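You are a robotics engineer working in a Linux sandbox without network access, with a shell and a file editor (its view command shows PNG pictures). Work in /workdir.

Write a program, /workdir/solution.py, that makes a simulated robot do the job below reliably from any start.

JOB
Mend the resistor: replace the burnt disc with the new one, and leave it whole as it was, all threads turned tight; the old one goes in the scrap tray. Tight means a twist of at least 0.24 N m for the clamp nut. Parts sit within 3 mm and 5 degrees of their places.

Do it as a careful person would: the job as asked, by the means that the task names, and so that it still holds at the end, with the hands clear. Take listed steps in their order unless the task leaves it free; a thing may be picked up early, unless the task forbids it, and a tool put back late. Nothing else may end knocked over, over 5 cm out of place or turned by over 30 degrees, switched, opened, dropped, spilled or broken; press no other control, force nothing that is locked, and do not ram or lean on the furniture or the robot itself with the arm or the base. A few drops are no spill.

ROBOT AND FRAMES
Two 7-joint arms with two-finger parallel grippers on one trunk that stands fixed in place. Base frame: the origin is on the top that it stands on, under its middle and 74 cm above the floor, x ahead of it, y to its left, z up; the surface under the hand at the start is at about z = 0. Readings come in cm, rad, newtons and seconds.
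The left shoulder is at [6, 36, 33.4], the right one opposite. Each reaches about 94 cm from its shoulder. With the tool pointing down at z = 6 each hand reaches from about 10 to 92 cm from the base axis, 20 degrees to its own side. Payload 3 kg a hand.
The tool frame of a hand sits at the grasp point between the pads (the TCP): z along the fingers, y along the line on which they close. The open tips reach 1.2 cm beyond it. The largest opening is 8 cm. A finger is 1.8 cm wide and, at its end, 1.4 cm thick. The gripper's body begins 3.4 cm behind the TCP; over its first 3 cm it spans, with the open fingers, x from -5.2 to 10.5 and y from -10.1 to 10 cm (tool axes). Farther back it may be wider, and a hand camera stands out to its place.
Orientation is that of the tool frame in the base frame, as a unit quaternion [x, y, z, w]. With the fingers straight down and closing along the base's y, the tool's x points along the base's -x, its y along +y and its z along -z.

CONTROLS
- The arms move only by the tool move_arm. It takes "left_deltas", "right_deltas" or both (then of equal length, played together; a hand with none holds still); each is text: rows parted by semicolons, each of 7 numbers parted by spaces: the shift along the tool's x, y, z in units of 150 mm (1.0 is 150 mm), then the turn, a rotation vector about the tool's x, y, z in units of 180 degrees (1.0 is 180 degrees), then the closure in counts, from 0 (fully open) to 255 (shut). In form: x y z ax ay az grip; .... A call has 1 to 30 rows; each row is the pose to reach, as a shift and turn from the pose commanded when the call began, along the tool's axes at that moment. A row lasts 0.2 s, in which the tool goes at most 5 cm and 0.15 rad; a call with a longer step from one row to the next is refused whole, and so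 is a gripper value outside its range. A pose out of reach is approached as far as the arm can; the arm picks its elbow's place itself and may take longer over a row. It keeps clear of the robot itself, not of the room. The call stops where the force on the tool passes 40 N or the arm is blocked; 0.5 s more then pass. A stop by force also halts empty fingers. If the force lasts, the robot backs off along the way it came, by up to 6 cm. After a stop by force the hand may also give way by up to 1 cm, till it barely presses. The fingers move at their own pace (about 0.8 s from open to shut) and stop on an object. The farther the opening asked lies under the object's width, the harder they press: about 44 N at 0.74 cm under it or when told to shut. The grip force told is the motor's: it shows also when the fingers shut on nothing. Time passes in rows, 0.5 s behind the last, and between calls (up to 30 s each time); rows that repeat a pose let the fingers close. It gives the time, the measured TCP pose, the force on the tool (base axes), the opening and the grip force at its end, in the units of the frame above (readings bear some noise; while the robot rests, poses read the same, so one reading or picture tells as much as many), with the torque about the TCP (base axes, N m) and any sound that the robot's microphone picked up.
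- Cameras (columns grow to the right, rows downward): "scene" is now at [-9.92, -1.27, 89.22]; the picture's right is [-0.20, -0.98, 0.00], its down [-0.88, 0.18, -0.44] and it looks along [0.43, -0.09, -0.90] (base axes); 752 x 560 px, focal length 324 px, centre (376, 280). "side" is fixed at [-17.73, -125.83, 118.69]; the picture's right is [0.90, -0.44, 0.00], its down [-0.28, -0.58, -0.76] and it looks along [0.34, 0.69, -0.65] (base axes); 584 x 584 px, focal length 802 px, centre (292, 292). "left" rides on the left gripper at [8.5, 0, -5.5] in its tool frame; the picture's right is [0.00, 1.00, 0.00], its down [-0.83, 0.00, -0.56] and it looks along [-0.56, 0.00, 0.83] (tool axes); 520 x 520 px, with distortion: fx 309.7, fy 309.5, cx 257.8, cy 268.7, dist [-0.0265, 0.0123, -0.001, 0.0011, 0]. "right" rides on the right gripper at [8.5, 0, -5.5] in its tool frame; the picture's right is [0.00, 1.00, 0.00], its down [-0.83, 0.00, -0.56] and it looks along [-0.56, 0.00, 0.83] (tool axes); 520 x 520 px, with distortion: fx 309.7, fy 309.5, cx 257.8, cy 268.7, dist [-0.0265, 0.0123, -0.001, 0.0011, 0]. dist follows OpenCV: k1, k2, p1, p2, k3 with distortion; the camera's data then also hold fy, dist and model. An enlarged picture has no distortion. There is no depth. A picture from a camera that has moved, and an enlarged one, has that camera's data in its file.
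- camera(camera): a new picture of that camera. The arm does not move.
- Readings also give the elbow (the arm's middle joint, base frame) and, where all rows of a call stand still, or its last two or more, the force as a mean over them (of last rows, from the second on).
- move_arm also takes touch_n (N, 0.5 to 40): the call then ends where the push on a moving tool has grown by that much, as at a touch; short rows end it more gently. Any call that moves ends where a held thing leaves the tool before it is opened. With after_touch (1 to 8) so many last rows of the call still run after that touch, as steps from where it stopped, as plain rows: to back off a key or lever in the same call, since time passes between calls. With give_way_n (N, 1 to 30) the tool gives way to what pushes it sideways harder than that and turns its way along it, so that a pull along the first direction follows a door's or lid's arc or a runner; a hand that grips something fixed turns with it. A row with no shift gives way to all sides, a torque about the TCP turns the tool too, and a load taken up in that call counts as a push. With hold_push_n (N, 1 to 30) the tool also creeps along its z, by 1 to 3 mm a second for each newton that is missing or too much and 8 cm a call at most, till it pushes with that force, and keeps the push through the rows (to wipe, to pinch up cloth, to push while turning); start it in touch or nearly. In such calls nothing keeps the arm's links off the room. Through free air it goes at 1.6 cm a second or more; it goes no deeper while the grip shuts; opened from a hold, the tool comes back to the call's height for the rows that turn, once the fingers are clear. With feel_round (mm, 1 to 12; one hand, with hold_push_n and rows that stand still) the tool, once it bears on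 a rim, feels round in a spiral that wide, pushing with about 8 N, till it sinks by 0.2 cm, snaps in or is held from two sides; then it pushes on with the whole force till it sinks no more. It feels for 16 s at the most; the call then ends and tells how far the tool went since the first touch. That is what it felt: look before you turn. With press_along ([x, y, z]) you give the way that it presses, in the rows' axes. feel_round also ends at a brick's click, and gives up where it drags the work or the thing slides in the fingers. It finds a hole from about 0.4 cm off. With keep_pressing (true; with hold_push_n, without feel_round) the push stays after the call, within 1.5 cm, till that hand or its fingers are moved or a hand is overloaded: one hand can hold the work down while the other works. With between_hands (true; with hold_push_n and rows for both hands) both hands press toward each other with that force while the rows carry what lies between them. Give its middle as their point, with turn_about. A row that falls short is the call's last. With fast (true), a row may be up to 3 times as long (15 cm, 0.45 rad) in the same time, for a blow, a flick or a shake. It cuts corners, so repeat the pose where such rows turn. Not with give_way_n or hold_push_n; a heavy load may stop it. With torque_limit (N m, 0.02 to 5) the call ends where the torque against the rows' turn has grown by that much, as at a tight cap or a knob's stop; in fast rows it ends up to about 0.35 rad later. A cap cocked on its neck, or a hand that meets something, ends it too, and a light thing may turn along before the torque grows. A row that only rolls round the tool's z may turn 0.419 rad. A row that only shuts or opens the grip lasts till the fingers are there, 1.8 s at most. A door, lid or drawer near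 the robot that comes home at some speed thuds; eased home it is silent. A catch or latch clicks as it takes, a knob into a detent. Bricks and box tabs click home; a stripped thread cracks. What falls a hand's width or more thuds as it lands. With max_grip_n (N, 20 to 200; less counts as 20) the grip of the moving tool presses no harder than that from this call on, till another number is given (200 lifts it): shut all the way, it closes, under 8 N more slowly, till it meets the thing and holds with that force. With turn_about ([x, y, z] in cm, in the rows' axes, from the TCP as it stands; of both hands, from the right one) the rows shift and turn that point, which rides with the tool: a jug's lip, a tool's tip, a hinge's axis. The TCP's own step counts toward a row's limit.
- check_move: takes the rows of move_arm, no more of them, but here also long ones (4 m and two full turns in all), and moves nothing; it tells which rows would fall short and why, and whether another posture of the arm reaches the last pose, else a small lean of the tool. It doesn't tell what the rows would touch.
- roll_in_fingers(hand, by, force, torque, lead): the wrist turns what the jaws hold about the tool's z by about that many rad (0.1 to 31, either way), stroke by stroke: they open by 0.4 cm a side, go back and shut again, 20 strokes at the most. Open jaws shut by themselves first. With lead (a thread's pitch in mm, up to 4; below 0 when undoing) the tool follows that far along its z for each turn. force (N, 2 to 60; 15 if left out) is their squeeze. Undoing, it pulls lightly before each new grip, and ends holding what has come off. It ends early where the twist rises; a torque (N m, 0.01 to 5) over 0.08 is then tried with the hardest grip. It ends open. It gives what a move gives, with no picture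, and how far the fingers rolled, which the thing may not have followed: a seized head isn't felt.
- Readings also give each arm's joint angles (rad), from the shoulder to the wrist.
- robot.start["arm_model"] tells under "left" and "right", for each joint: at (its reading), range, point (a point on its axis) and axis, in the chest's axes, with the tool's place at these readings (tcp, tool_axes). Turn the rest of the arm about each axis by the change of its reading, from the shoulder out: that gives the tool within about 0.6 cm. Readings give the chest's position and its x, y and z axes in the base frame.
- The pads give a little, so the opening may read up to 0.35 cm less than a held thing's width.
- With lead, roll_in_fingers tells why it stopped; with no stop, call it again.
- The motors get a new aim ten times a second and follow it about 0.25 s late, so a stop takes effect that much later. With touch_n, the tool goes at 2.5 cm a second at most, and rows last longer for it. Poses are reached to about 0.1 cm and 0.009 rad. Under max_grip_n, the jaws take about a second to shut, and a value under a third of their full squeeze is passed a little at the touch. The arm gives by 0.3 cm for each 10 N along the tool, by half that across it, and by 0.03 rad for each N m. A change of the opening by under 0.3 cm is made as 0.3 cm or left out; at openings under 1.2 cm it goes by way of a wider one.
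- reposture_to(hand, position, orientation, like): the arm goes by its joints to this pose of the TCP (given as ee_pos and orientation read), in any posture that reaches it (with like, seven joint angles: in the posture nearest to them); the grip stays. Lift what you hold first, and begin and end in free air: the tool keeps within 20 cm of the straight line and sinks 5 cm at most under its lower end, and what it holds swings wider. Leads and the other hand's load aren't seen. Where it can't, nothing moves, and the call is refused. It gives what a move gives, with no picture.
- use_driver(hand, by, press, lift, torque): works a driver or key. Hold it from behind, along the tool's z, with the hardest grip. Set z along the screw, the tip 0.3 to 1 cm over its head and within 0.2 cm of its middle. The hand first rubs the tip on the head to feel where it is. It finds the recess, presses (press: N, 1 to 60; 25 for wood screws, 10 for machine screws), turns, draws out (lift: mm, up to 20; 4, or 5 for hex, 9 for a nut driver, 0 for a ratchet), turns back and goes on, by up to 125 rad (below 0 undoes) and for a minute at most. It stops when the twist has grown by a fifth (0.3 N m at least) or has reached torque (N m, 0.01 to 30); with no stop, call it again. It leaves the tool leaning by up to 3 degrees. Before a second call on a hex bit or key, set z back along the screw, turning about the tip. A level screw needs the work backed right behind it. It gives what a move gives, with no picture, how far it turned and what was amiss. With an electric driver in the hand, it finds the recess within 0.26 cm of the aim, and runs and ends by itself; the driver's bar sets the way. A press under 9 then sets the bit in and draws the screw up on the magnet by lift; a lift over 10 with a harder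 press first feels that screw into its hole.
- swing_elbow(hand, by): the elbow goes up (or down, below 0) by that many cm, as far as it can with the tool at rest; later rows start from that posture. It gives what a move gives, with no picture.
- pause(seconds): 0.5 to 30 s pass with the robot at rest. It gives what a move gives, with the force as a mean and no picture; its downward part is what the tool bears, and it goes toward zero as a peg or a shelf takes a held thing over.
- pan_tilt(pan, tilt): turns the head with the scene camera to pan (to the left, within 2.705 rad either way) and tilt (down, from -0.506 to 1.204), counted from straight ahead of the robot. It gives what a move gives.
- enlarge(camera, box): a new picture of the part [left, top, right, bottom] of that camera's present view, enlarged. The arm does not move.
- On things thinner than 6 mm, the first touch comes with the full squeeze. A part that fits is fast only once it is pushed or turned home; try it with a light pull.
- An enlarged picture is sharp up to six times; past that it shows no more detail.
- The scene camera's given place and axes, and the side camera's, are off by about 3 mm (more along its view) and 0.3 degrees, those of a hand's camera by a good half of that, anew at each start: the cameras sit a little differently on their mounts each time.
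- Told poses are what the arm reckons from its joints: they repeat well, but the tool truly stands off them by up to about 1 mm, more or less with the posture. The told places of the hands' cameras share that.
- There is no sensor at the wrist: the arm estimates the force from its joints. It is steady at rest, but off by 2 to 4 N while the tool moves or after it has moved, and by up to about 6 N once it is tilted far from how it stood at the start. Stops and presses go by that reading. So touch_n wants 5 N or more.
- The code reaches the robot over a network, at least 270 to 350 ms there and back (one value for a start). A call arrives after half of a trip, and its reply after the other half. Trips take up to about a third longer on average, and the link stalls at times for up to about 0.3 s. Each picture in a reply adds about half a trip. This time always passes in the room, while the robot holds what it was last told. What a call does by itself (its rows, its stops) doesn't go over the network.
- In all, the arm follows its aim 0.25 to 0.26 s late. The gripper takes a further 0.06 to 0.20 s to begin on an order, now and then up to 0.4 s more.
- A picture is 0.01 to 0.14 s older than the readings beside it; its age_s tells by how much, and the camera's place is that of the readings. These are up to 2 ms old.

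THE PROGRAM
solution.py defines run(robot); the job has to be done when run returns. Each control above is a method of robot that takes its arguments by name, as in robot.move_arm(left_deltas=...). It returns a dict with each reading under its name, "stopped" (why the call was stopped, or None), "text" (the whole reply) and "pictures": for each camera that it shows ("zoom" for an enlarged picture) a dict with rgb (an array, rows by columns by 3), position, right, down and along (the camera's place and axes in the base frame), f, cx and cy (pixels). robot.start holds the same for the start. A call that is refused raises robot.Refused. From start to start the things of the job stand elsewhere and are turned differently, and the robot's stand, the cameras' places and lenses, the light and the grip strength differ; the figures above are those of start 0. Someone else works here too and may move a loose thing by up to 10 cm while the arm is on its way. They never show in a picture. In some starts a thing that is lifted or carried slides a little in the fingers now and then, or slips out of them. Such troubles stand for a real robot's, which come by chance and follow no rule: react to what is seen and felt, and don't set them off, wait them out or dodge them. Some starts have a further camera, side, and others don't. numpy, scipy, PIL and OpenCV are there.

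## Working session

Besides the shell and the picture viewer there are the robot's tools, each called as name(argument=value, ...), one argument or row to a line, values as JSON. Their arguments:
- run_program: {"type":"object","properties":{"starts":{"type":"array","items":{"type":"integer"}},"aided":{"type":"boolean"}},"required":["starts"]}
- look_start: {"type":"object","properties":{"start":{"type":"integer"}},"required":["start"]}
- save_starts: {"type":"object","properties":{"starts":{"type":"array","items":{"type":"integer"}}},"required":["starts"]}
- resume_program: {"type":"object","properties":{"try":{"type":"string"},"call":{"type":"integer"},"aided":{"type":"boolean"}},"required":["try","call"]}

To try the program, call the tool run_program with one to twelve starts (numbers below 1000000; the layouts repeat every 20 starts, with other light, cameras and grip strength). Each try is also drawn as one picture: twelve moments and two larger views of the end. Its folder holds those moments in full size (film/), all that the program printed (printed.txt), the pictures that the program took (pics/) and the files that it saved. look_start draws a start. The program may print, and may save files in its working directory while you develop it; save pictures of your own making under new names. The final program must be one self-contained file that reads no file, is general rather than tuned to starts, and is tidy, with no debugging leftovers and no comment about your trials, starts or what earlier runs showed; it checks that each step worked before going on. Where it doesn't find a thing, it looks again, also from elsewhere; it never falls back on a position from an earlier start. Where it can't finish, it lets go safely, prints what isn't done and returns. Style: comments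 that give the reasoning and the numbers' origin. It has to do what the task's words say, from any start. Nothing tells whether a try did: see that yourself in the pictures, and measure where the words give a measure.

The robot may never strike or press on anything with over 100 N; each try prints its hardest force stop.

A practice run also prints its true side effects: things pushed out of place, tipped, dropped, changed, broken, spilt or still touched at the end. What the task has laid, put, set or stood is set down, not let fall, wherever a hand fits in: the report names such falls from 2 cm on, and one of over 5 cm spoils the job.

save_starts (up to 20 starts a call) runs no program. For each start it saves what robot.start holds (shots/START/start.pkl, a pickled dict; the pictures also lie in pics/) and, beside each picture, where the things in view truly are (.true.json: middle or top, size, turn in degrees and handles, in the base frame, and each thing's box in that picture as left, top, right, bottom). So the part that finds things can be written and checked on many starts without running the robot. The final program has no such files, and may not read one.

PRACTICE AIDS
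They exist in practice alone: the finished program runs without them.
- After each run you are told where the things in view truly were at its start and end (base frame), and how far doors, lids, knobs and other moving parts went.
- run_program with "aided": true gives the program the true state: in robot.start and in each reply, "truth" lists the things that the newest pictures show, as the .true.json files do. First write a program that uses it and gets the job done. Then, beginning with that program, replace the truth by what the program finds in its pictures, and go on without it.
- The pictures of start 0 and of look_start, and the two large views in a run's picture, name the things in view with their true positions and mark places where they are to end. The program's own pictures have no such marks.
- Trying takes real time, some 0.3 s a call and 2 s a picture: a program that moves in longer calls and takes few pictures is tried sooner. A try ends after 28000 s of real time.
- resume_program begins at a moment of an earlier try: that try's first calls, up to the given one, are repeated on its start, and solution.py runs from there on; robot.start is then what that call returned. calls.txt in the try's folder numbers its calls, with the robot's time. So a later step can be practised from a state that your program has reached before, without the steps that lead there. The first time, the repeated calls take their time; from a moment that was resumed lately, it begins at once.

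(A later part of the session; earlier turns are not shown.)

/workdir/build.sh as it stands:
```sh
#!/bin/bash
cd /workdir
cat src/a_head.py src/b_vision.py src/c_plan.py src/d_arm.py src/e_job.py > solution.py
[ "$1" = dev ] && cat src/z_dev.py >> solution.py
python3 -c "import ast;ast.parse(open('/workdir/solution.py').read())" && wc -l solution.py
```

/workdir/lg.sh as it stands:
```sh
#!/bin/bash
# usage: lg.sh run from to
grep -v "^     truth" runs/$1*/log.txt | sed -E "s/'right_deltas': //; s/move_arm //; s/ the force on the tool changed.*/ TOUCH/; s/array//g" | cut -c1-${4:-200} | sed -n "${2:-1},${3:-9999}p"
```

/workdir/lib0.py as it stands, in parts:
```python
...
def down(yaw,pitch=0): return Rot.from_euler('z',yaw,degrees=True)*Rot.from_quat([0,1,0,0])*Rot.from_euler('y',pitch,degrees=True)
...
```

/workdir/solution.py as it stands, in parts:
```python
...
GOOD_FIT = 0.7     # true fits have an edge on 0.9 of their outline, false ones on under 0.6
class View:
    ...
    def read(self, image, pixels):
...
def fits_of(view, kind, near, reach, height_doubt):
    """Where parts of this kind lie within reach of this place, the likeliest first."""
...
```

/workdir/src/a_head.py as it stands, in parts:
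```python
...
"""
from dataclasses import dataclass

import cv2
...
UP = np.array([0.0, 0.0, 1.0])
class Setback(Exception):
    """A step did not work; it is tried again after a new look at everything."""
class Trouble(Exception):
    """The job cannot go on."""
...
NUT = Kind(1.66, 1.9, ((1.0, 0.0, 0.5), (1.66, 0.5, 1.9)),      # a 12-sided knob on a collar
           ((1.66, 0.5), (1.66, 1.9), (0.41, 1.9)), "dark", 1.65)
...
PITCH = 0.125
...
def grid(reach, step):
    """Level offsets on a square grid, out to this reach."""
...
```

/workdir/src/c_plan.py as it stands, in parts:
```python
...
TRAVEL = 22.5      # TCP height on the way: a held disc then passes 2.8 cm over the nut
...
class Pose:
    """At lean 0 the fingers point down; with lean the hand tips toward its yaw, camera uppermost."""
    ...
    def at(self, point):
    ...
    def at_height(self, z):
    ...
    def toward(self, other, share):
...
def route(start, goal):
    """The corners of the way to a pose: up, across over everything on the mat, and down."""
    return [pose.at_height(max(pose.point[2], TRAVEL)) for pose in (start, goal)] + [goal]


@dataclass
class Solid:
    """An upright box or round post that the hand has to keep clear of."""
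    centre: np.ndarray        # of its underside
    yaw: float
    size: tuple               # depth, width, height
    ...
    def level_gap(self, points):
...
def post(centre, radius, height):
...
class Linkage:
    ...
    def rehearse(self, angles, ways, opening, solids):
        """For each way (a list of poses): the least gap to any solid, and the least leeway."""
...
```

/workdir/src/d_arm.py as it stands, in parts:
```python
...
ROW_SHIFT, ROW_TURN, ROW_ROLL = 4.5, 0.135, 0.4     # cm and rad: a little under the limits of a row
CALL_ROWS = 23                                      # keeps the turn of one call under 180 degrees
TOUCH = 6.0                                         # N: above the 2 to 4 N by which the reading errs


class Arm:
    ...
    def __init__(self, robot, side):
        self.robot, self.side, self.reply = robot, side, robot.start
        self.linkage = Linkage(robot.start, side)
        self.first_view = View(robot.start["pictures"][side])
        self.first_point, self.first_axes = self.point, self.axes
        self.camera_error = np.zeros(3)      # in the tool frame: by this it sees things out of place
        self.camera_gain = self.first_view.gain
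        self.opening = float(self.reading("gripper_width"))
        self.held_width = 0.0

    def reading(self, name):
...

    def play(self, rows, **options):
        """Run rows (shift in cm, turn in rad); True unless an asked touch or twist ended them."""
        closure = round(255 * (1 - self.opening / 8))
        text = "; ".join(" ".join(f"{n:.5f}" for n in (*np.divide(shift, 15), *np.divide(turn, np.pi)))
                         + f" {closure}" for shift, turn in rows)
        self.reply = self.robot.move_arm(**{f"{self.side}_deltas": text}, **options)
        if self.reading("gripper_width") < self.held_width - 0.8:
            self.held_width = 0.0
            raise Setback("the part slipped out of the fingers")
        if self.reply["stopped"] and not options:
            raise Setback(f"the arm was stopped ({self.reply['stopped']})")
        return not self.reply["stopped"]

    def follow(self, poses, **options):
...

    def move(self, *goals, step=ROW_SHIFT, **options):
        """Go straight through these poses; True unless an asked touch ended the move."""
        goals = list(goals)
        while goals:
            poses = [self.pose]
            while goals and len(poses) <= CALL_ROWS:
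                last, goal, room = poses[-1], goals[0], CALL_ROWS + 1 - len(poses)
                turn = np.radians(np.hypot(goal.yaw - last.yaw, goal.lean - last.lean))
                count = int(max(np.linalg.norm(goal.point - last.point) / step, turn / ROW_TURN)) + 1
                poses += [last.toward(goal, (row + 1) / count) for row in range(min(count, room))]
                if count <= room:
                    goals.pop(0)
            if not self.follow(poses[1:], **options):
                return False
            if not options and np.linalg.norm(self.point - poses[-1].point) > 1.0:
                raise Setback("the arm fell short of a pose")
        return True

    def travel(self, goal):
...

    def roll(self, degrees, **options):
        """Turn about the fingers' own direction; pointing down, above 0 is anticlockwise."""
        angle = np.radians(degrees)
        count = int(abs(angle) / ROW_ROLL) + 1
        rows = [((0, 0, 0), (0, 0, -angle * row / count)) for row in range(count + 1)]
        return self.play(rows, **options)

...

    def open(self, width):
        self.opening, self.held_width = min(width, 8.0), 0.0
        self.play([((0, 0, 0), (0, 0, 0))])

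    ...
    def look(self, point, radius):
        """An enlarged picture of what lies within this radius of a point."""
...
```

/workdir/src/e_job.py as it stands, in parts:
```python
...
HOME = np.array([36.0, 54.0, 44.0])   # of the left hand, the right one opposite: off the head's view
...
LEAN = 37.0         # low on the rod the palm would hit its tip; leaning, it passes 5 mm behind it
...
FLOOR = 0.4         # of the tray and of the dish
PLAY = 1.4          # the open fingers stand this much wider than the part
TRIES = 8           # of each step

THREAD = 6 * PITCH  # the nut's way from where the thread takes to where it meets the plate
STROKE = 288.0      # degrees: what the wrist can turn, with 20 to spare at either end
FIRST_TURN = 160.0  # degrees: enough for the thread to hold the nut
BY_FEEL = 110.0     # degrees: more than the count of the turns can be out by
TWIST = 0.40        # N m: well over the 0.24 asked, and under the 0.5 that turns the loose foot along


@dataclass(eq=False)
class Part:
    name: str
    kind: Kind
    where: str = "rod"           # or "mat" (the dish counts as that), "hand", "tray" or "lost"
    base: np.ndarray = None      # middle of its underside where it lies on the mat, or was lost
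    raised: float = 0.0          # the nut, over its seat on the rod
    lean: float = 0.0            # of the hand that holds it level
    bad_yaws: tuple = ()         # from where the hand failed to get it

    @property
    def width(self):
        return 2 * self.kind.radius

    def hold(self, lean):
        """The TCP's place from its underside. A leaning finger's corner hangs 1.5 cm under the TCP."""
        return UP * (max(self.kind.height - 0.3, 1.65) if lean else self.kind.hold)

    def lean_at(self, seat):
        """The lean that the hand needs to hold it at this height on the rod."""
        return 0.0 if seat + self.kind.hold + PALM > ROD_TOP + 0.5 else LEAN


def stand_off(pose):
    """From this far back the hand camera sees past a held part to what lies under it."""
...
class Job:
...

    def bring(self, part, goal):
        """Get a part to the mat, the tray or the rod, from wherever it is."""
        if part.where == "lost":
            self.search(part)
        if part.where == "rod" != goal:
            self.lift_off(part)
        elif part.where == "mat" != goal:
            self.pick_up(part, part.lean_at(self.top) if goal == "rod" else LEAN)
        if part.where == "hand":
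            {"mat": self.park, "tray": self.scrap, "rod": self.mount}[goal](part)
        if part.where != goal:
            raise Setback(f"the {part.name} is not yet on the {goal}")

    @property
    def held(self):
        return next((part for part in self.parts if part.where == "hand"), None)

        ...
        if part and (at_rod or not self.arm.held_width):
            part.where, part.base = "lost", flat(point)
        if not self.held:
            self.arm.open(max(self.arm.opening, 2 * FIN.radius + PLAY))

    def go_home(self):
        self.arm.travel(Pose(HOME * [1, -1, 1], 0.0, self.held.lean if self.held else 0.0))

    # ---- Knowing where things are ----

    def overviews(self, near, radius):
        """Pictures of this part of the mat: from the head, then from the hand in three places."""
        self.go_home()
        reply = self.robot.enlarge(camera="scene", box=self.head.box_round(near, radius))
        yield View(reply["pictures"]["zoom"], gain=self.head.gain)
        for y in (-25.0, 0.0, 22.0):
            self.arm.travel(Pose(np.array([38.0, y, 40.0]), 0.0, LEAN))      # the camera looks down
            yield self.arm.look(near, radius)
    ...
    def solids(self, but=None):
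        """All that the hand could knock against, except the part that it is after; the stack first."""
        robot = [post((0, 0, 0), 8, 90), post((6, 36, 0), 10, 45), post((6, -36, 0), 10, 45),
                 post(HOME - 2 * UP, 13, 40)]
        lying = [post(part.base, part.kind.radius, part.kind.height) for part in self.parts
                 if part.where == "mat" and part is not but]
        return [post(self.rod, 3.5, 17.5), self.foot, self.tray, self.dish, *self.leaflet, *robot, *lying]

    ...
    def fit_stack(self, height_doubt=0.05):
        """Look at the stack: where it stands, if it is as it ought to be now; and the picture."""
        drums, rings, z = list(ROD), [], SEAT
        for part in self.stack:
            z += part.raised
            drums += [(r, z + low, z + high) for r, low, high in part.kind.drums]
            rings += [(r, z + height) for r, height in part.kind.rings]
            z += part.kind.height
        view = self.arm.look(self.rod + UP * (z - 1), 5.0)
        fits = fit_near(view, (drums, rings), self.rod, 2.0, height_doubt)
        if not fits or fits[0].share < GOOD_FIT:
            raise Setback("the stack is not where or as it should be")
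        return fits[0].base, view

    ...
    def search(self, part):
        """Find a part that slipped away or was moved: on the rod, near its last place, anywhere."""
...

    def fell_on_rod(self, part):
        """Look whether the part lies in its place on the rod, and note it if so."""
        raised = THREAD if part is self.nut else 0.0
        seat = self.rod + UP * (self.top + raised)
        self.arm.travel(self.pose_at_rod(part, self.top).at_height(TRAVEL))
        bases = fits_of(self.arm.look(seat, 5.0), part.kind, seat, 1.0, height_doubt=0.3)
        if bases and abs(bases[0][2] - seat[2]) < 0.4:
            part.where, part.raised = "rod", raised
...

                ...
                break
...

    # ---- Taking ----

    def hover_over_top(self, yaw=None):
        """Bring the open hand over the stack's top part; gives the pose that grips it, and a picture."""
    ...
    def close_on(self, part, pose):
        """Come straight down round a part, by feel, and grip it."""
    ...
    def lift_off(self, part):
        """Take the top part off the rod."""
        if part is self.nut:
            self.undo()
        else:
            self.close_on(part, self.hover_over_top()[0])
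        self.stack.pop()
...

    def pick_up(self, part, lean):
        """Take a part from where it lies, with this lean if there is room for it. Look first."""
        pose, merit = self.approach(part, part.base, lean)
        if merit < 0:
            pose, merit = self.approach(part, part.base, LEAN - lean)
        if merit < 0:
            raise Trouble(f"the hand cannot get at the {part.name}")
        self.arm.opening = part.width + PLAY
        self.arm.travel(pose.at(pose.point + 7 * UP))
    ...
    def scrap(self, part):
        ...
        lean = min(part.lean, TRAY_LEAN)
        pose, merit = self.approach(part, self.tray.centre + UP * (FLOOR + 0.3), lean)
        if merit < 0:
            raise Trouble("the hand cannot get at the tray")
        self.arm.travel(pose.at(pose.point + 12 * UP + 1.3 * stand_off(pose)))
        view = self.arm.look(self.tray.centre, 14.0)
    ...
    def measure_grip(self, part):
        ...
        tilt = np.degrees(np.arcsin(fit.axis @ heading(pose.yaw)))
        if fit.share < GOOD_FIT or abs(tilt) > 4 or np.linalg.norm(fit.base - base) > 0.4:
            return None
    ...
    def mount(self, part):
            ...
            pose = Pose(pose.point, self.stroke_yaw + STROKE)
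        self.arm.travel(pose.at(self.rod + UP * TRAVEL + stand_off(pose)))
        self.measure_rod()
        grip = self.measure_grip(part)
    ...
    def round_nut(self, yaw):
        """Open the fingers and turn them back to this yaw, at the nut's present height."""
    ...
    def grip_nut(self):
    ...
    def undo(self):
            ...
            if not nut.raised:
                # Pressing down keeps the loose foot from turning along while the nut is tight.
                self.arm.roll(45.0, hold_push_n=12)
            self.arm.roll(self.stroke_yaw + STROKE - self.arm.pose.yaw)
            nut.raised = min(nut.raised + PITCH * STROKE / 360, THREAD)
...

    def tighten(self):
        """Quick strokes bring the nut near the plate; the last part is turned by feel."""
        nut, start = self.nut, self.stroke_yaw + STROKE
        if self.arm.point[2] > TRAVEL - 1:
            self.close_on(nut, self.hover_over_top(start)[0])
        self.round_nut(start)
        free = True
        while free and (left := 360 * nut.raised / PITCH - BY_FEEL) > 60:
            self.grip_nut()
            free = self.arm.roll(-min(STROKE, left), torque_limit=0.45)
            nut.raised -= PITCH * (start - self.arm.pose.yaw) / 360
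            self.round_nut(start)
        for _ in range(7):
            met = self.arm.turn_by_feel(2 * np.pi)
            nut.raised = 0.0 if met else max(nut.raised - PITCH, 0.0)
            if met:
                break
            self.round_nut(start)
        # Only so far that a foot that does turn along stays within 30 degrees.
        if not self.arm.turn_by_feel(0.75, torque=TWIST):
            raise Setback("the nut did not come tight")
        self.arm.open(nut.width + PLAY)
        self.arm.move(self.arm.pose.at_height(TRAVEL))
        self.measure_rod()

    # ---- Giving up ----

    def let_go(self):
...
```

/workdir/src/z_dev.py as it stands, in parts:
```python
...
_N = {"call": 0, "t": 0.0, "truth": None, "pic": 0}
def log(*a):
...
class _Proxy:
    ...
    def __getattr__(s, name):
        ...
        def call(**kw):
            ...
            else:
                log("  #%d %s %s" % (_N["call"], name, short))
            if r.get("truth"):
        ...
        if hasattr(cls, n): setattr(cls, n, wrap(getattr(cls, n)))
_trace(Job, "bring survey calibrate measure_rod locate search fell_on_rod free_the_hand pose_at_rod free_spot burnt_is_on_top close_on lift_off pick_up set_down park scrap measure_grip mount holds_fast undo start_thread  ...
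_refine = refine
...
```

```bash
cd /workdir && for r in 0 1 2 3 4 5 6 7; do echo -n "start$r: "; grep -v "^     truth" runs/018_start$r/log.txt | grep -A2 "^measure_rod" | grep "fits\|enlarge" | sed -E 's/.*(#[0-9]+) enlarge.*/\1/; s/ *fits \[\(\[[^]]*\], np.float64\(([0-9.]+)\).*/=\1/' | tr -d '\n' | sed 's/#/ #/g'; echo; done; ./lg.sh 018_start0 | sed -n 22,45p
```

```text
start0:  #12=0.94 #57=0.97 #71=0.97 #73=0.96 #87=0.97 #101=0.98 #103=0.98 #122=0.99 #132=0.8 #139=0.79 #146=0.91 #153=0.9 #163=0.76 #177=0.85 #184=0.72 #192=0.73 #257=0.91
start1: 
start2:  #12=0.92 #58=0.94
start3:  #12=0.92 #58=0.91 #72=0.95 #74=0.95 #88=0.94 #102=0.92 #104=0.92 #123=0.96 #131=0.97 #138=0.93 #148=0.91 #155=0.91 #162=0.86 #169=0.85 #177=0.77 #185=0.84 #249=0.82
start4:  #12=0.92 #57=0.95 #72=0.94 #74=0.95 #88=0.96
start5:  #12=0.92 #57=0.91 #72=0.93 #74=0.94 #88=0.91 #99=0.95 #113=0.95 #115=0.94 #134=0.99 #141=0.93 #148=0.88 #158=0.89 #165=0.87 #172=0.93 #179=0.94 #198=0.94 #208=0.78 #216=0.73 #282=0.86 #316=0.86 #343=0.84 #377=0.83 #411=0.89 #437=0.82 #471=0.82
start6:  #12=0.92 #57=0.96 #71=0.94 #73=0.97 #87=0.99 #101=0.97 #103=0.98 #123=0.97 #131=0.75 #138=0.85 #146=0.89 #153=0.85 #163=0.84 #170=0.86 #180=0.82 #188=0.77 #257=0.84 #291=0.8 #321=0.82
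start7:  #12=0.95 #58=0.95 #72=0.96 #74=0.96 #88=0.97 #102=0.95 #104=0.95
lift_off(clamp nut)
undo()
pose_at_rod(clamp nut, 15.6)
   pose_at_rod -> Pose(point=([31.  , -5.53, 17.25]), yaw=np.float64(-55.36805125246072), lean=0.0)
  #11 26.4 {'3 rows'} p[30.97, -5.55, 22.55] F[-0.8, 1.0, 0.4] Tz 0.06 w4.7 j[ 0.17 -0.39  0.74  2.68  0.37  0.79  1.58]  
measure_rod()
  #12 enlarge {'camera': 'right', 'box': [151, 174, 367, 391]}
     fits [([31.002, -5.568, 0.002], np.float64(0.94)), ([31.864, -6.749, -0.001], np.float64(0.31))]
     refine [31.002, -5.57, 0.0] [0.0, 0.0, 1.0] 0.44
   rod [31.002, -5.568, 0.0]
close_on(clamp nut, Pose(point=([31.  , -5.57, 17.25]), yaw=np.float64(-55.36805125246072), lean=0.0))
  #13 28.1 {'1 rows'} p[30.99, -5.48, 22.55] F[-2.1, 1.0, 0.4] Tz 0.0 w4.7 j[ 0.18 -0.39  0.74  2.69  0.37  0.78  1.57]  
  #14 31.1 {'2 rows', 'touch_n': 6.0} p[31.06, -5.59, 17.25] F[0.1, 0.5, 0.5] Tz 0.11 w4.7 j[ 0.11 -0.23  0.82  2.73  0.3   0.59  1.63]  
  #15 32.5 {'1 rows'} p[31.02, -5.55, 17.27] F[1.0, 1.9, -0.4] Tz -0.07 w3.18 j[ 0.11 -0.23  0.82  2.73  0.3   0.59  1.63]  
  #16 34.2 {'3 rows', 'hold_push_n': 12} p[31.04, -5.53, 17.26] F[-2.2, 2.4, 10.2] Tz 0.07 w3.18 j[ 0.23 -0.2   0.69  2.73  0.24  0.58  0.89]  
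  #17 37.6 {'12 rows'} p[30.93, -5.63, 17.31] F[-7.6, -3.0, 11.5] Tz 0.15 w3.18 j[ 0.72 -0.17  0.17  2.74  0.05  0.57 -3.21]  
  #18 42.1 {'14 rows'} p[31.03, -5.63, 16.86] F[-1.5, 0.5, -0.3] Tz 0.08 w4.18 j[ 0.18 -0.2   0.74  2.73  0.26  0.57  1.67]  
  #19 43.1 {'1 rows'} p[30.95, -5.51, 17.38] F[0.2, 0.2, -0.3] Tz 0.06 w4.18 j[ 0.19 -0.22  0.74  2.73  0.27  0.59  1.66]  
  #20 44.9 {'1 rows'} p[30.95, -5.52, 17.38] F[-1.0, -0.7, 1.2] Tz 0.06 w3.18 j[ 0.19 -0.22  0.74  2.73  0.27  0.59  1.65]  
  #21 48.7 {'14 rows'} p[30.99, -5.52, 17.48] F[-1.4, 0.4, 2.8] Tz 0.17 w3.18 j[ 0.79 -0.17  0.1   2.74  0.03  0.57 -3.2 ]  
  #22 52.6 {'14 rows'} p[30.97, -5.57, 17.36] F[-0.9, 0.1, 0.6] Tz 0.04 w4.18 j[ 0.16 -0.23  0.77  2.73  0.28  0.59  1.67]  
  #23 53.7 {'1 rows'} p[31.01, -5.5, 17.45] F[0.4, 0.0, -0.4] Tz -0.01 w4.18 j[ 0.16 -0.22  0.76  2.72  0.28  0.6   1.64]  
  #24 55.0 {'1 rows'} p[30.99, -5.52, 17.45] F[0.3, -0.3, 0.1] Tz 0.0 w3.18 j[ 0.17 -0.22  0.76  2.73  0.29  0.59  1.63]  
  #25 58.7 {'14 rows'} p[31.01, -5.54, 17.54] F[-1.3, 1.2, 2.1] Tz 0.04 w3.18 j[ 0.78 -0.17  0.11  2.73  0.03  0.58 -3.2 ]  
```

```bash
cd /workdir && cp -r src src_018 && python3 - <<'EOF'
import re
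def sub(path, old, new, count=1):
    s = open(path).read()
    assert s.count(old) >= 1, (path, old[:60])
    assert count != 1 or s.count(old) == 1, (path, old[:60], s.count(old))
    open(path, 'w').write(s.replace(old, new))

# ---------------- plan
sub('src/c_plan.py', '''    return [pose.at_height(max(pose.point[2], TRAVEL)) for pose in (start, goal)] + [goal]
''', '''    return [pose.at_height(max(pose.point[2], TRAVEL)) for pose in (start, goal)] + [goal]


def waypoints(start, goal):
    """The same way in steps short enough to be checked."""
    up, across, _ = route(start, goal)
    return [up.toward(across, k / 8) for k in range(9)] + [across.toward(goal, 0.5), goal]
''')

# ---------------- arm
sub('src/d_arm.py', '''TOUCH = 6.0                                         # N: above the 2 to 4 N by which the reading errs
''', '''TOUCH = 6.0                                         # N: above the 2 to 4 N by which the reading errs
GIVE = 0.03                                         # cm for each N along the tool
''')
sub('src/d_arm.py', '''        self.first_point, self.first_axes = self.point, self.axes
''', '''        self.first_point, self.first_axes = self.point, self.axes
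        self.first_angles = self.reading("joint angles")
''')
s = open('src/d_arm.py').read()
a, b = s.index('    def play(self'), s.index('    def move(self')
s = s[:a] + '''    def rows_to(self, poses):
        """These poses as rows: a shift in cm and a turn in rad, along the tool's present axes."""
        point, axes = self.point, self.axes
        return [((pose.point - point) @ axes, Rotation.from_matrix(axes.T @ pose.axes).as_rotvec())
                for pose in poses]

    def deltas(self, rows):
        closure = round(255 * (1 - self.opening / 8))
        lines = [" ".join(f"{n:.5f}" for n in (*np.divide(shift, 15), *np.divide(turn, np.pi)))
                 for shift, turn in rows]
        return {f"{self.side}_deltas": "; ".join(f"{line} {closure}" for line in lines)}

    def can_follow(self, poses):
        """Whether the joints allow this way, and it keeps clear of the robot itself."""
        return "fall short" not in self.robot.check_move(**self.deltas(self.rows_to(poses)))["text"]

    def play(self, rows, **options):
        """Run rows; True unless an asked touch or twist ended them."""
        self.reply = self.robot.move_arm(**self.deltas(rows), **options)
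        if self.reading("gripper_width") < self.held_width - 0.8:
            self.held_width = 0.0
            raise Setback("the part slipped out of the fingers")
        if self.reply["stopped"] and not options:
            raise Setback(f"the arm was stopped ({self.reply['stopped']})")
        return not self.reply["stopped"]

''' + s[b:]
s = s.replace("if not self.follow(poses[1:], **options):", "if not self.play(self.rows_to(poses[1:]), **options):")
a, b = s.index('    def roll(self'), s.index('    def open(self')
s = s[:a] + '''    def reposture(self, goal):
        """Go to this pose by the joints, in the posture that the arm began in, if that can be done."""
        with suppress(self.robot.Refused):
            self.reply = self.robot.reposture_to(
                hand=self.side, position=goal.point.tolist(), like=self.first_angles.tolist(),
                orientation=Rotation.from_matrix(goal.axes).as_quat().tolist())

    def roll(self, degrees, step=ROW_ROLL, **options):
        """Turn about the fingers' own direction; pointing down, above 0 is anticlockwise."""
        angle = np.radians(degrees)
        count = int(abs(angle) / step) + 1
        rows = [((0, 0, 0), (0, 0, -angle * row / count)) for row in range(count + 1)]
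        return self.play(rows, **options)

    def ease_off(self):
        """End a downward push, so that the hand does not sink when the fingers open."""
        self.play([((0, 0, -GIVE * max(self.reading("force")[2], 0)), (0, 0, 0))])

''' + s[b:]
open('src/d_arm.py', 'w').write(s)
sub('src/a_head.py', "from dataclasses import dataclass\n", "from contextlib import suppress\nfrom dataclasses import dataclass\n")

# ---------------- job
s = open('src/e_job.py').read()
def between(s, start, end, new):
    a = s.index(start); b = s.index(end, a)
    return s[:a] + new + s[b:]
s = between(s, 'BY_FEEL = ', '\n\n@dataclass(eq=False)', '''BY_FEEL = 110.0     # degrees: more than the count of the turns can be out by
TWIST = 0.5         # N m: the 0.24 asked, and well over the 0.15 by which the arm's reading can err
PUSH = 20.0         # N down on the nut: the loose foot then stands 0.9 N m, where alone it turns at 0.4
''')
s = between(s, '    def bring(self', '    @property\n    def held', '''    def bring(self, part, goal):
        """Get a part to the mat, the tray or the rod, stage by stage from wherever it is."""
        for _ in range(TRIES):
            if part.where == goal:
                return
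            if part.where == "lost":
                self.search(part)
            elif part.where == "rod":
                self.lift_off(part)
            elif part.where == "mat":
                self.pick_up(part, part.lean_at(self.top) if goal == "rod" else LEAN)
            else:
                {"mat": self.park, "tray": self.scrap, "rod": self.mount}[goal](part)
        raise Setback(f"the {part.name} does not get to the {goal}")

''')
s = between(s, '    def go_home(self', '    # ---- Knowing', '''    def go_home(self):
        """Take the hand out of the head's view, and the arm out of any awkward posture."""
        home = Pose(HOME * [1, -1, 1], 0.0, self.held.lean if self.held else 0.0)
        way = waypoints(self.arm.pose, home)
        if self.arm.can_follow(way):
            self.arm.travel(home)
        else:
            self.arm.move(way[0], touch_n=TOUCH)      # up, as far as it gets
        if self.arm.point[2] > TRAVEL - 2:
            self.arm.reposture(home)

''')
s = between(s, '        robot = [post((0, 0, 0)', '        lying = [', '')
s = s.replace("self.dish, *self.leaflet, *robot, *lying]", "self.dish, *self.leaflet, *lying]")
s = s.replace("        if not fits or fits[0].share < GOOD_FIT:\n            raise Setback(\"the stack", "        if not fits or fits[0].share < STACK_FIT:\n            raise Setback(\"the stack")
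s = between(s, '    def fell_on_rod(self', '    # ---- Taking', '''    def shows_on_rod(self, kind, height):
        """Look whether a part of this kind lies at this height on the rod."""
        seat = self.rod + UP * height
        bases = fits_of(self.arm.look(seat, 5.0), kind, seat, 1.0, height_doubt=0.3)
        return bool(bases) and abs(bases[0][2] - height) < 0.4

    def fell_on_rod(self, part):
        """Look whether the part lies in its place on the rod, and note it if so."""
        raised = THREAD if part is self.nut else 0.0
        self.arm.travel(self.pose_at_rod(part, self.top).at_height(TRAVEL))
        if self.shows_on_rod(part.kind, self.top + raised):
            part.where, part.raised = "rod", raised
            self.stack.append(part)
        return part.where == "rod"

    # ---- Choosing poses ----

    def way_in(self, pose):
        """The way to a pose: to a place to look from, then over it, and straight down."""
        above = pose.at(pose.point + 7 * UP)
        lookout = above.at(above.point + stand_off(pose)) if self.held else above
        return waypoints(self.arm.pose, lookout) + [above, above.toward(pose, 0.5), pose]

    def approach(self, part, base, lean, at_rod=False, roomy=False):
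        """The best pose that holds the part at this place; None if the hand cannot get in and out."""
        yaws = self.stroke_yaw + np.arange(-15, 315, 15)
        ways = [self.way_in(Pose(base + part.hold(lean), yaw, lean)) for yaw in yaws]
        gap, leeway = self.arm.linkage.rehearse(self.arm.reading("joint angles"), ways,
                                                part.width + PLAY, self.solids(but=part)[at_rod:])
        # Room beyond 1 cm and 0.5 rad is worth nothing more; then the shortest turn decides.
        merit = np.minimum(gap, 1) + np.clip(leeway, 0, 0.5) - np.abs(yaws - self.arm.pose.yaw) / 1000
        merit -= 0.4 * sum(np.abs(yaws - bad) < 20 for bad in part.bad_yaws)
        free = (gap > 0.8) & (leeway > 0.3) if roomy else gap > 0
        for best in np.argsort(-merit):
            pose = ways[best][-1]
            if free[best] and self.arm.can_follow(ways[best] + [pose.at_height(TRAVEL + 3)]):
                return pose
        return None

    def pose_at_rod(self, part, seat):
        if part is self.nut:
            return Pose(self.rod + UP * seat + part.hold(0.0), self.stroke_yaw + STROKE)
        pose = self.approach(part, self.rod + UP * seat, part.lean_at(seat), at_rod=True)
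        if pose is None:
            raise Setback("the hand cannot get at the rod")
        return pose

    def free_spot(self, part):
        """A pose that sets the held part on bare mat near the resistor, with room all round."""
        spots = sorted(self.rod + grid(30.0, 3.0), key=lambda spot: np.linalg.norm(spot - self.rod))
        spots = np.array(spots)
        room = np.min([solid.level_gap(spots) for solid in self.solids()], axis=0)
        spots = spots[(room > part.kind.radius + 3.5) & (spots[:, 0] > NEAR_ROBOT)]
        for roomy in (True, False):
            for spot in spots[:60]:
                if pose := self.approach(part, spot, part.lean, roomy=roomy):
                    return pose
        raise Setback(f"there is no room for the {part.name}")

''')
s = s.replace('''        pose, merit = self.approach(part, part.base, lean)
        if merit < 0:
            pose, merit = self.approach(part, part.base, LEAN - lean)
        if merit < 0:
            raise Trouble(f"the hand cannot get at the {part.name}")
''', '''        pose = self.approach(part, part.base, lean) or self.approach(part, part.base, LEAN - lean)
        if pose is None:
            part.where = "lost"
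            raise Setback(f"the hand cannot get at the {part.name}")
''')
s = s.replace('''        pose, merit = self.approach(part, self.tray.centre + UP * (FLOOR + 0.3), lean)
        if merit < 0:
            raise Trouble("the hand cannot get at the tray")
''', '''        pose = self.approach(part, self.tray.centre + UP * (FLOOR + 0.3), lean)
        if pose is None:
            raise Setback("the hand cannot get at the tray")
''')
s = s.replace("np.linalg.norm(fit.base - base) > 0.4:", "np.linalg.norm(fit.base - base) > 0.7:")
s = s.replace('''        if part is self.nut:
            pose = Pose(pose.point, self.stroke_yaw + STROKE)
        self.arm.travel(pose.at(self.rod + UP * TRAVEL + stand_off(pose)))
''', '''        self.arm.travel(pose.at(self.rod + UP * TRAVEL + stand_off(pose)))
''')
s = s.replace('''                # Pressing down keeps the loose foot from turning along while the nut is tight.
                self.arm.roll(45.0, hold_push_n=12)
''', '''                self.arm.roll(60.0, step=0.2, hold_push_n=PUSH)
                self.arm.ease_off()
''')
s = between(s, '    def tighten(self', '    # ---- Giving up', '''    def tighten(self):
        """Quick strokes bring the nut near the plate; slow ones, pressing down, turn it tight."""
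        nut, start = self.nut, self.stroke_yaw + STROKE
        if self.arm.point[2] > TRAVEL - 1:
            self.close_on(nut, self.hover_over_top()[0])
        for _ in range(14):
            self.round_nut(start)
            self.grip_nut()
            was_seated, left = not nut.raised, 360 * nut.raised / PITCH - BY_FEEL
            if left > 60:
                free = self.arm.roll(-min(STROKE, left), torque_limit=TWIST)
            else:
                # The arm stops 0.25 s late: at this pace that is 7 degrees, or 0.08 N m.
                free = self.arm.roll(-160.0, step=0.1, torque_limit=TWIST, hold_push_n=PUSH)
                self.arm.ease_off()
            turn = start - self.arm.pose.yaw
            nut.raised = max(nut.raised - PITCH * turn / 360, 0.01) if free else 0.0
            if was_seated and not free and turn < 25:      # with a fresh grip it turns no further
                break
        else:
            raise Setback("the nut did not come tight")
        self.arm.open(nut.width + PLAY)
        self.arm.move(self.arm.pose.at_height(TRAVEL))
        if not self.shows_on_rod(NUT, self.top - NUT.height):
            raise Setback("the nut is not down on the plate")

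''')
s = s.replace('''TRIES = 8           # of each step
''', '''NEAR_ROBOT = 16.0   # nothing is set down at a smaller x: the arms' columns stand there
STACK_FIT = 0.55    # the rings have play, which leaves a true fit 0.7 of its edges; false ones get 0.4
TRIES = 8           # of each step
''')
open('src/e_job.py', 'w').write(s)

sub('src/z_dev.py', "search fell_on_rod free_the_hand", "search fell_on_rod shows_on_rod go_home free_the_hand")
sub('src/z_dev.py', '''                log("  #%d %s %s" % (_N["call"], name, short))''', '''                log("  #%d %s %s %s" % (_N["call"], name, short, r["text"][:150] if name == "check_move" else ""))''')
EOF
./build.sh dev; grep -n "PITCH" src/d_arm.py; python3 -m pyflakes solution.py 2>/dev/null | head
```

```text
1272 solution.py
```

run_program(
  starts=[1,2,4,7],
  aided=true,
)

```text
start 1: the program ran to its end; ended at 575 s after 289 calls; force stops 0; side effects: none; picture: runs/020_start1/film.png
truly, at the start (base frame, cm): blue disc middle [31.0, -10.5, 6.1], turned -90.0 degrees; cooling fin middle [31.0, -10.5, 7.9], turned -90.0 degrees; new disc middle [20.8, 7.2, 1.5], turned -10.0 degrees; cooling fin middle [31.0, -10.5, 11.5], turned -90.0 degrees; blue disc middle [31.0, -10.5, 13.3], turned -90.0 degrees; brass pressure plate middle [31.0, -10.5, 15.0], turned -90.0 degrees; clamp nut middle [31.0, -10.5, 16.5], turned -90.0 degrees; burnt disc middle [31.0, -10.5, 9.7], turned -90.0 degrees; pulse scrap top [33.0, -39.5, 0.4], turned -90.0 degrees; leaflet middle [54.8, -6.7, 13.3], turned -91.0 degrees; scrap tray middle [33.0, -39.5, 1.5], turned -90.0 degrees
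truly, at the end (base frame, cm): blue disc middle [30.8, -10.4, 6.1], turned -85.0 degrees; cooling fin middle [30.8, -10.4, 7.9], turned -85.0 degrees; new disc middle [30.9, -10.4, 9.7], turned -21.0 degrees; cooling fin middle [30.8, -10.5, 11.5], turned 5.0 degrees; blue disc middle [30.9, -10.4, 13.3], turned -160.0 degrees; brass pressure plate middle [30.9, -10.4, 15.0], turned -177.0 degrees; clamp nut middle [30.8, -10.4, 16.5], turned 120.0 degrees; burnt disc middle [32.7, -39.5, 1.5], turned -163.0 degrees; pulse scrap top [33.0, -39.5, 0.4], turned -90.0 degrees
#207 t=396 Setback: the arm fell short of a pose.
#289 t=575 The resistor is mended, and the burnt disc is in the scrap tray.
#289 t=575 end

start 2: the program ran to its end; ended at 571 s after 307 calls; force stops 2, the hardest at 40 N; side effects: none; picture: runs/020_start2/film.png
truly, at the start (base frame, cm): blue disc middle [26.0, -5.5, 6.1], turned -90.0 degrees; cooling fin middle [26.0, -5.5, 7.9], turned -90.0 degrees; new disc middle [19.2, 22.8, 1.5], turned 30.0 degrees; cooling fin middle [26.0, -5.5, 11.5], turned -90.0 degrees; blue disc middle [26.0, -5.5, 13.3], turned -90.0 degrees; brass pressure plate middle [26.0, -5.5, 15.0], turned -90.0 degrees; clamp nut middle [26.0, -5.5, 16.5], turned -90.0 degrees; burnt disc middle [26.0, -5.5, 9.7], turned -90.0 degrees; pulse scrap top [28.0, -34.5, 0.4], turned -90.0 degrees; leaflet middle [52.5, -15.7, 13.3], turned -76.0 degrees; scrap tray middle [28.0, -34.5, 1.5], turned -90.0 degrees
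truly, at the end (base frame, cm): blue disc middle [26.0, -5.5, 6.1], turned -91.0 degrees; cooling fin middle [26.0, -5.5, 7.9], turned -107.0 degrees; new disc middle [25.9, -5.4, 9.7], turned 31.0 degrees; cooling fin middle [25.9, -5.5, 11.5], turned -79.0 degrees; blue disc middle [25.9, -5.4, 13.3], turned -75.0 degrees; brass pressure plate middle [26.0, -5.5, 15.0], turned 162.0 degrees; clamp nut middle [25.9, -5.5, 16.5], turned 155.0 degrees; burnt disc middle [27.8, -34.5, 1.5], turned -137.0 degrees; pulse scrap top [28.0, -34.5, 0.4], turned -90.0 degrees
#125 t=226 Setback: the arm was stopped (stopped in row 1 (right hand): the force on the tool passed its limit at 40 N (the readings are from after the stop); the commanded pose is now the measured one).
#214 t=378 Setback: the top disc did not go on the rod.
#307 t=570 The resistor is mended, and the burnt disc is in the scrap tray.
#307 t=570 end

start 4: the program ran to its end; ended at 533 s after 282 calls; force stops 0; side effects: none; picture: runs/020_start4/film.png
truly, at the start (base frame, cm): blue disc middle [31.0, -0.5, 6.1], turned -90.0 degrees; cooling fin middle [31.0, -0.5, 7.9], turned -90.0 degrees; new disc middle [26.2, 24.8, 1.5], turned -33.0 degrees; cooling fin middle [31.0, -0.5, 11.5], turned -90.0 degrees; blue disc middle [31.0, -0.5, 13.3], turned -90.0 degrees; brass pressure plate middle [31.0, -0.5, 15.0], turned -90.0 degrees; clamp nut middle [31.0, -0.5, 16.5], turned -90.0 degrees; burnt disc middle [31.0, -0.5, 9.7], turned -90.0 degrees; pulse scrap top [33.0, -29.5, 0.4], turned -90.0 degrees; leaflet middle [55.8, 1.8, 13.3], turned -86.0 degrees; scrap tray middle [33.0, -29.5, 1.5], turned -90.0 degrees
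truly, at the end (base frame, cm): blue disc middle [31.0, -0.6, 6.1], turned -86.0 degrees; cooling fin middle [31.0, -0.6, 7.9], turned -86.0 degrees; new disc middle [31.0, -0.6, 9.7], turned -29.0 degrees; cooling fin middle [31.0, -0.6, 11.5], turned 19.0 degrees; blue disc middle [31.0, -0.6, 13.3], turned 154.0 degrees; brass pressure plate middle [30.9, -0.6, 15.0], turned -78.0 degrees; clamp nut middle [31.0, -0.6, 16.5], turned 143.0 degrees; burnt disc middle [32.7, -30.3, 1.5], turned -147.0 degrees; pulse scrap top [33.0, -29.5, 0.4], turned -90.0 degrees
#173 t=322 Setback: the part slipped out of the fingers.
#282 t=533 The resistor is mended, and the burnt disc is in the scrap tray.
#282 t=533 end

start 7: the program ran to its end; ended at 555 s after 302 calls; force stops 0; side effects: none; picture: runs/020_start7/film.png
truly, at the start (base frame, cm): blue disc middle [26.0, -0.5, 6.1], turned -90.0 degrees; cooling fin middle [26.0, -0.5, 7.9], turned -90.0 degrees; new disc middle [23.2, 16.5, 1.5], turned -25.0 degrees; cooling fin middle [26.0, -0.5, 11.5], turned -90.0 degrees; blue disc middle [26.0, -0.5, 13.3], turned -90.0 degrees; brass pressure plate middle [26.0, -0.5, 15.0], turned -90.0 degrees; clamp nut middle [26.0, -0.5, 16.5], turned -90.0 degrees; burnt disc middle [26.0, -0.5, 9.7], turned -90.0 degrees; pulse scrap top [28.0, -29.5, 0.4], turned -90.0 degrees; leaflet middle [51.6, -3.3, 13.3], turned -105.0 degrees; scrap tray middle [28.0, -29.5, 1.5], turned -90.0 degrees
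truly, at the end (base frame, cm): blue disc middle [26.1, -0.5, 6.1], turned -94.0 degrees; cooling fin middle [26.1, -0.5, 7.9], turned -94.0 degrees; new disc middle [26.1, -0.5, 9.7], turned -30.0 degrees; cooling fin middle [26.0, -0.5, 11.5], turned 130.0 degrees; blue disc middle [26.1, -0.4, 13.3], turned -138.0 degrees; brass pressure plate middle [26.1, -0.4, 15.0], turned -94.0 degrees; clamp nut middle [26.1, -0.5, 16.5], turned -138.0 degrees; burnt disc middle [28.0, -30.1, 1.5], turned -135.0 degrees; pulse scrap top [28.0, -29.5, 0.4], turned -90.0 degrees
#173 t=304 Setback: the stack is not where or as it should be.
#188 t=330 Setback: the upper fin did not go on the rod.
#302 t=555 The resistor is mended, and the burnt disc is in the scrap tray.
#302 t=555 end
```

```bash
cd /workdir && cat > tr.sh <<'EOF'
#!/bin/bash
# usage: tr.sh run fromcall tocall regex-of-things
awk "/#$2 /,/#$3 /" runs/$1*/log.txt | sed -E "s/'right_deltas': //; s/move_arm //; s/ the force on the tool changed.*/ TOUCH/; s/array//g; s/np.float64//g; s/ j\[[^]]*\]/${J:+&}/" | awk -v pat="$4" '/^     truth/{n=split(substr($0,11),a,";"); s=""; for(i=1;i<=n;i++) if (pat!="" && a[i] ~ pat) s=s ";" a[i]; if (s!="" && s!=last) print "        T" s; last=s; next} {print}' | cut -c1-${W:-210}
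EOF
chmod +x tr.sh; echo == 1; J=1 ./tr.sh 020_start1 200 212 ""; echo == 2; ./tr.sh 020_start2 116 130 "burnt|tray"
```

```text
== 1
  #200 check_move {'15 rows'} every row is in reach
  #201 385.4 {'9 rows'} p[28.08, -22.51, 8.52] F[-2.1, 1.5, 0.5] Tz 0.09 w5.42 j[-0.47 -1.4   1.73  3.01  1.7   1.38 -1.13]  
locate(pressure plate)
  #202 enlarge {'camera': 'right', 'box': [171, 174, 347, 350]} 
     fits [([27.978, -22.428, 0.119], (0.99)), ([27.999, -22.407, 0.068], (0.99))]
   -> mat [ 27.98 -22.43   0.  ]
close_on(pressure plate, Pose(point=([ 27.98, -22.43,   1.45]), yaw=(44.63237474832986), lean=0.0))
  #203 387.1 {'1 rows'} p[27.99, -22.45, 8.48] F[-1.8, 0.8, 0.3] Tz 0.1 w5.42 j[-0.47 -1.4   1.73  3.02  1.71  1.38 -1.12]  
  #204 390.7 {'2 rows', 'touch_n': 6.0} p[28.0, -22.42, 1.46] F[0.0, 1.9, 3.2] Tz -0.12 w5.42 j[-0.58 -1.38  2.03  2.94  1.98  1.29 -1.18]  
  #205 392.7 {'1 rows'} p[27.99, -22.42, 1.46] F[0.1, 1.9, 3.3] Tz -0.11 w3.78 j[-0.58 -1.38  2.03  2.94  1.98  1.29 -1.17]  
mount(pressure plate)
pose_at_rod(pressure plate, 14.4)
  #206 check_move {'15 rows'} every row is in reach
   pose_at_rod -> Pose(point=([ 31.03, -10.41,  15.85]), yaw=(44.63237474832986), lean=0.0)
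  #207 395.9 {'10 rows'} p[31.37, -12.36, 22.43] F[-1.6, -2.1, -3.1] Tz 0.17 w3.78 j[-0.52 -1.38  1.25  2.72  1.2   1.52 -0.91]  
PRINT Setback: the arm fell short of a pose.
free_the_hand()
survey()
go_home()
  #208 check_move {'11 rows'} every row is in reach
  #209 399.8 {'13 rows'} p[35.85, -53.99, 44.17] F[-0.1, 1.5, -1.3] Tz -0.17 w3.78 j[-1.31 -0.83  0.55  2.4   0.4   1.49 -0.95]  
  #210 402.1 reposture_to {'hand': 'right', 'position': [36.0, -54.0, 44.0], 'like': [-0.405, -0.449, 0.005, 2.519, 0.003, 1.07, -0.401], 'orientation': [0.0, 1.0, 0.0, 6.123233995736766e-17]} p[36.01, -53.95, 
  #211 enlarge {'camera': 'scene', 'box': [105, 122, 525, 435]} 
    Solid(centre=([ 31. , -10.5,   0. ]), yaw=(0.0), size=(10.0, 13.0, 1.0), radius=0.0, hollow=False) Solid(centre=([ 34.5, -39.7,   0. ]), yaw=(18.0), size=(12.0, 13.0, 3.0), radius=0.0, hollow=True) Solid(ce
#211 t=402
bring(pressure plate, rod)
mount(pressure plate)
pose_at_rod(pressure plate, 14.4)
  #212 check_move {'15 rows'} every row is in reach
== 2
  #116 211.0 {'6 rows', 'touch_n': 6.0} p[34.99, -17.47, 2.23] F[1.8, -0.6, 0.4] Tz 0.06 w4.26 stopped in row 4 (right hand): the force on the tool passed its limit at 40 N (the readings are from after the stop
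        T; burnt disc [26.0, -5.5, 9.7] -90.0 t0; scrap tray [28.0, -34.5, 1.5] -90.0 t0
  #117 212.3 {'1 rows'} p[34.99, -17.46, 2.23] F[0.8, -0.2, 0.1] Tz 0.08 w5.85  ['stops so far: 1, the hardest at 40 N']
  #118 213.7 {'2 rows'} p[34.97, -17.5, 9.17] F[3.1, 1.7, -0.5] Tz 0.03 w5.85  ['stops so far: 1, the hardest at 40 N']
locate(top disc)
  #119 enlarge {'camera': 'right', 'box': [167, 168, 349, 350]} 
     fits [([35.017, -17.47, 0.074], (0.99)), ([35.054, -17.464, 0.015], (0.98))]
   -> mat [ 35.02 -17.47   0.  ]
burnt_is_on_top()
   burnt_is_on_top -> False
#119 t=214
bring(upper fin, mat)
lift_off(upper fin)
pose_at_rod(upper fin, 10.799999999999999)
  #120 check_move {'15 rows'} every row is in reach
   pose_at_rod -> Pose(point=([25.98, -5.47, 12.45]), yaw=(10.80743717027358), lean=37.0)
  #121 217.6 {'9 rows'} p[26.02, -5.36, 22.54] F[-0.7, -0.5, 0.8] Tz -0.11 w6.84  ['stops so far: 1, the hardest at 40 N']
measure_rod()
  #122 enlarge {'camera': 'right', 'box': [183, 262, 333, 412]} 
     fits [([26.011, -5.517, 0.002], (0.96)), ([25.403, -5.742, 0.0], (0.37))]
     refine [25.931, -5.487, -0.0] [0.0, 0.0, 1.0] 0.77
   rod [25.931, -5.487, 0.0]
close_on(upper fin, Pose(point=([25.93, -5.49, 12.45]), yaw=(10.80743717027358), lean=37.0))
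  #123 219.3 {'1 rows'} p[25.97, -5.58, 22.5] F[-0.8, 0.8, 1.2] Tz 0.0 w6.84  ['stops so far: 1, the hardest at 40 N']
  #124 224.3 {'3 rows', 'touch_n': 6.0} p[25.86, -5.44, 12.43] F[1.7, 0.4, 1.5] Tz -0.05 w6.84  ['stops so far: 1, the hardest at 40 N']
  #125 226.3 {'1 rows'} p[25.84, -5.53, 12.41] F[-0.5, -1.3, 0.3] Tz -0.16 w5.22 stopped in row 1 (right hand): the force on the tool passed its limit at 40 N (the readings are from after the stop); the command
        T; burnt disc [25.9, -5.4, 9.7] -108.0 t0; scrap tray [28.0, -34.5, 1.5] -90.0 t0
PRINT Setback: the arm was stopped (stopped in row 1 (right hand): the force on the tool passed its limit at 40 N (the readings are from after the stop); the commanded pose is now the measured one).
free_the_hand()
  #126 227.6 {'1 rows'} p[25.84, -5.52, 12.42] F[-0.4, -1.4, 0.3] Tz -0.17 w6.84  ['stops so far: 2, the hardest at 40 N']
survey()
go_home()
  #127 check_move {'11 rows'} every row is in reach
  #128 232.0 {'16 rows'} p[35.99, -54.03, 44.01] F[1.1, 2.3, 0.3] Tz 0.22 w6.84  ['stops so far: 2, the hardest at 40 N']
        T; burnt disc [25.9, -5.4, 9.7] -108.0 t0
  #129 233.4 reposture_to {'hand': 'right', 'position': [36.0, -54.0, 44.0], 'like': [0.024, -0.445, 0.031, 2.517, 0.016, 1.068, 0.044], 'orientation': [0.0, 1.0, 0.0, 6.123233995736766e-17]} p[35.98, -54.03, 4
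  #130 enlarge {'camera': 'scene', 'box': [91, 103, 555, 449]} 
```

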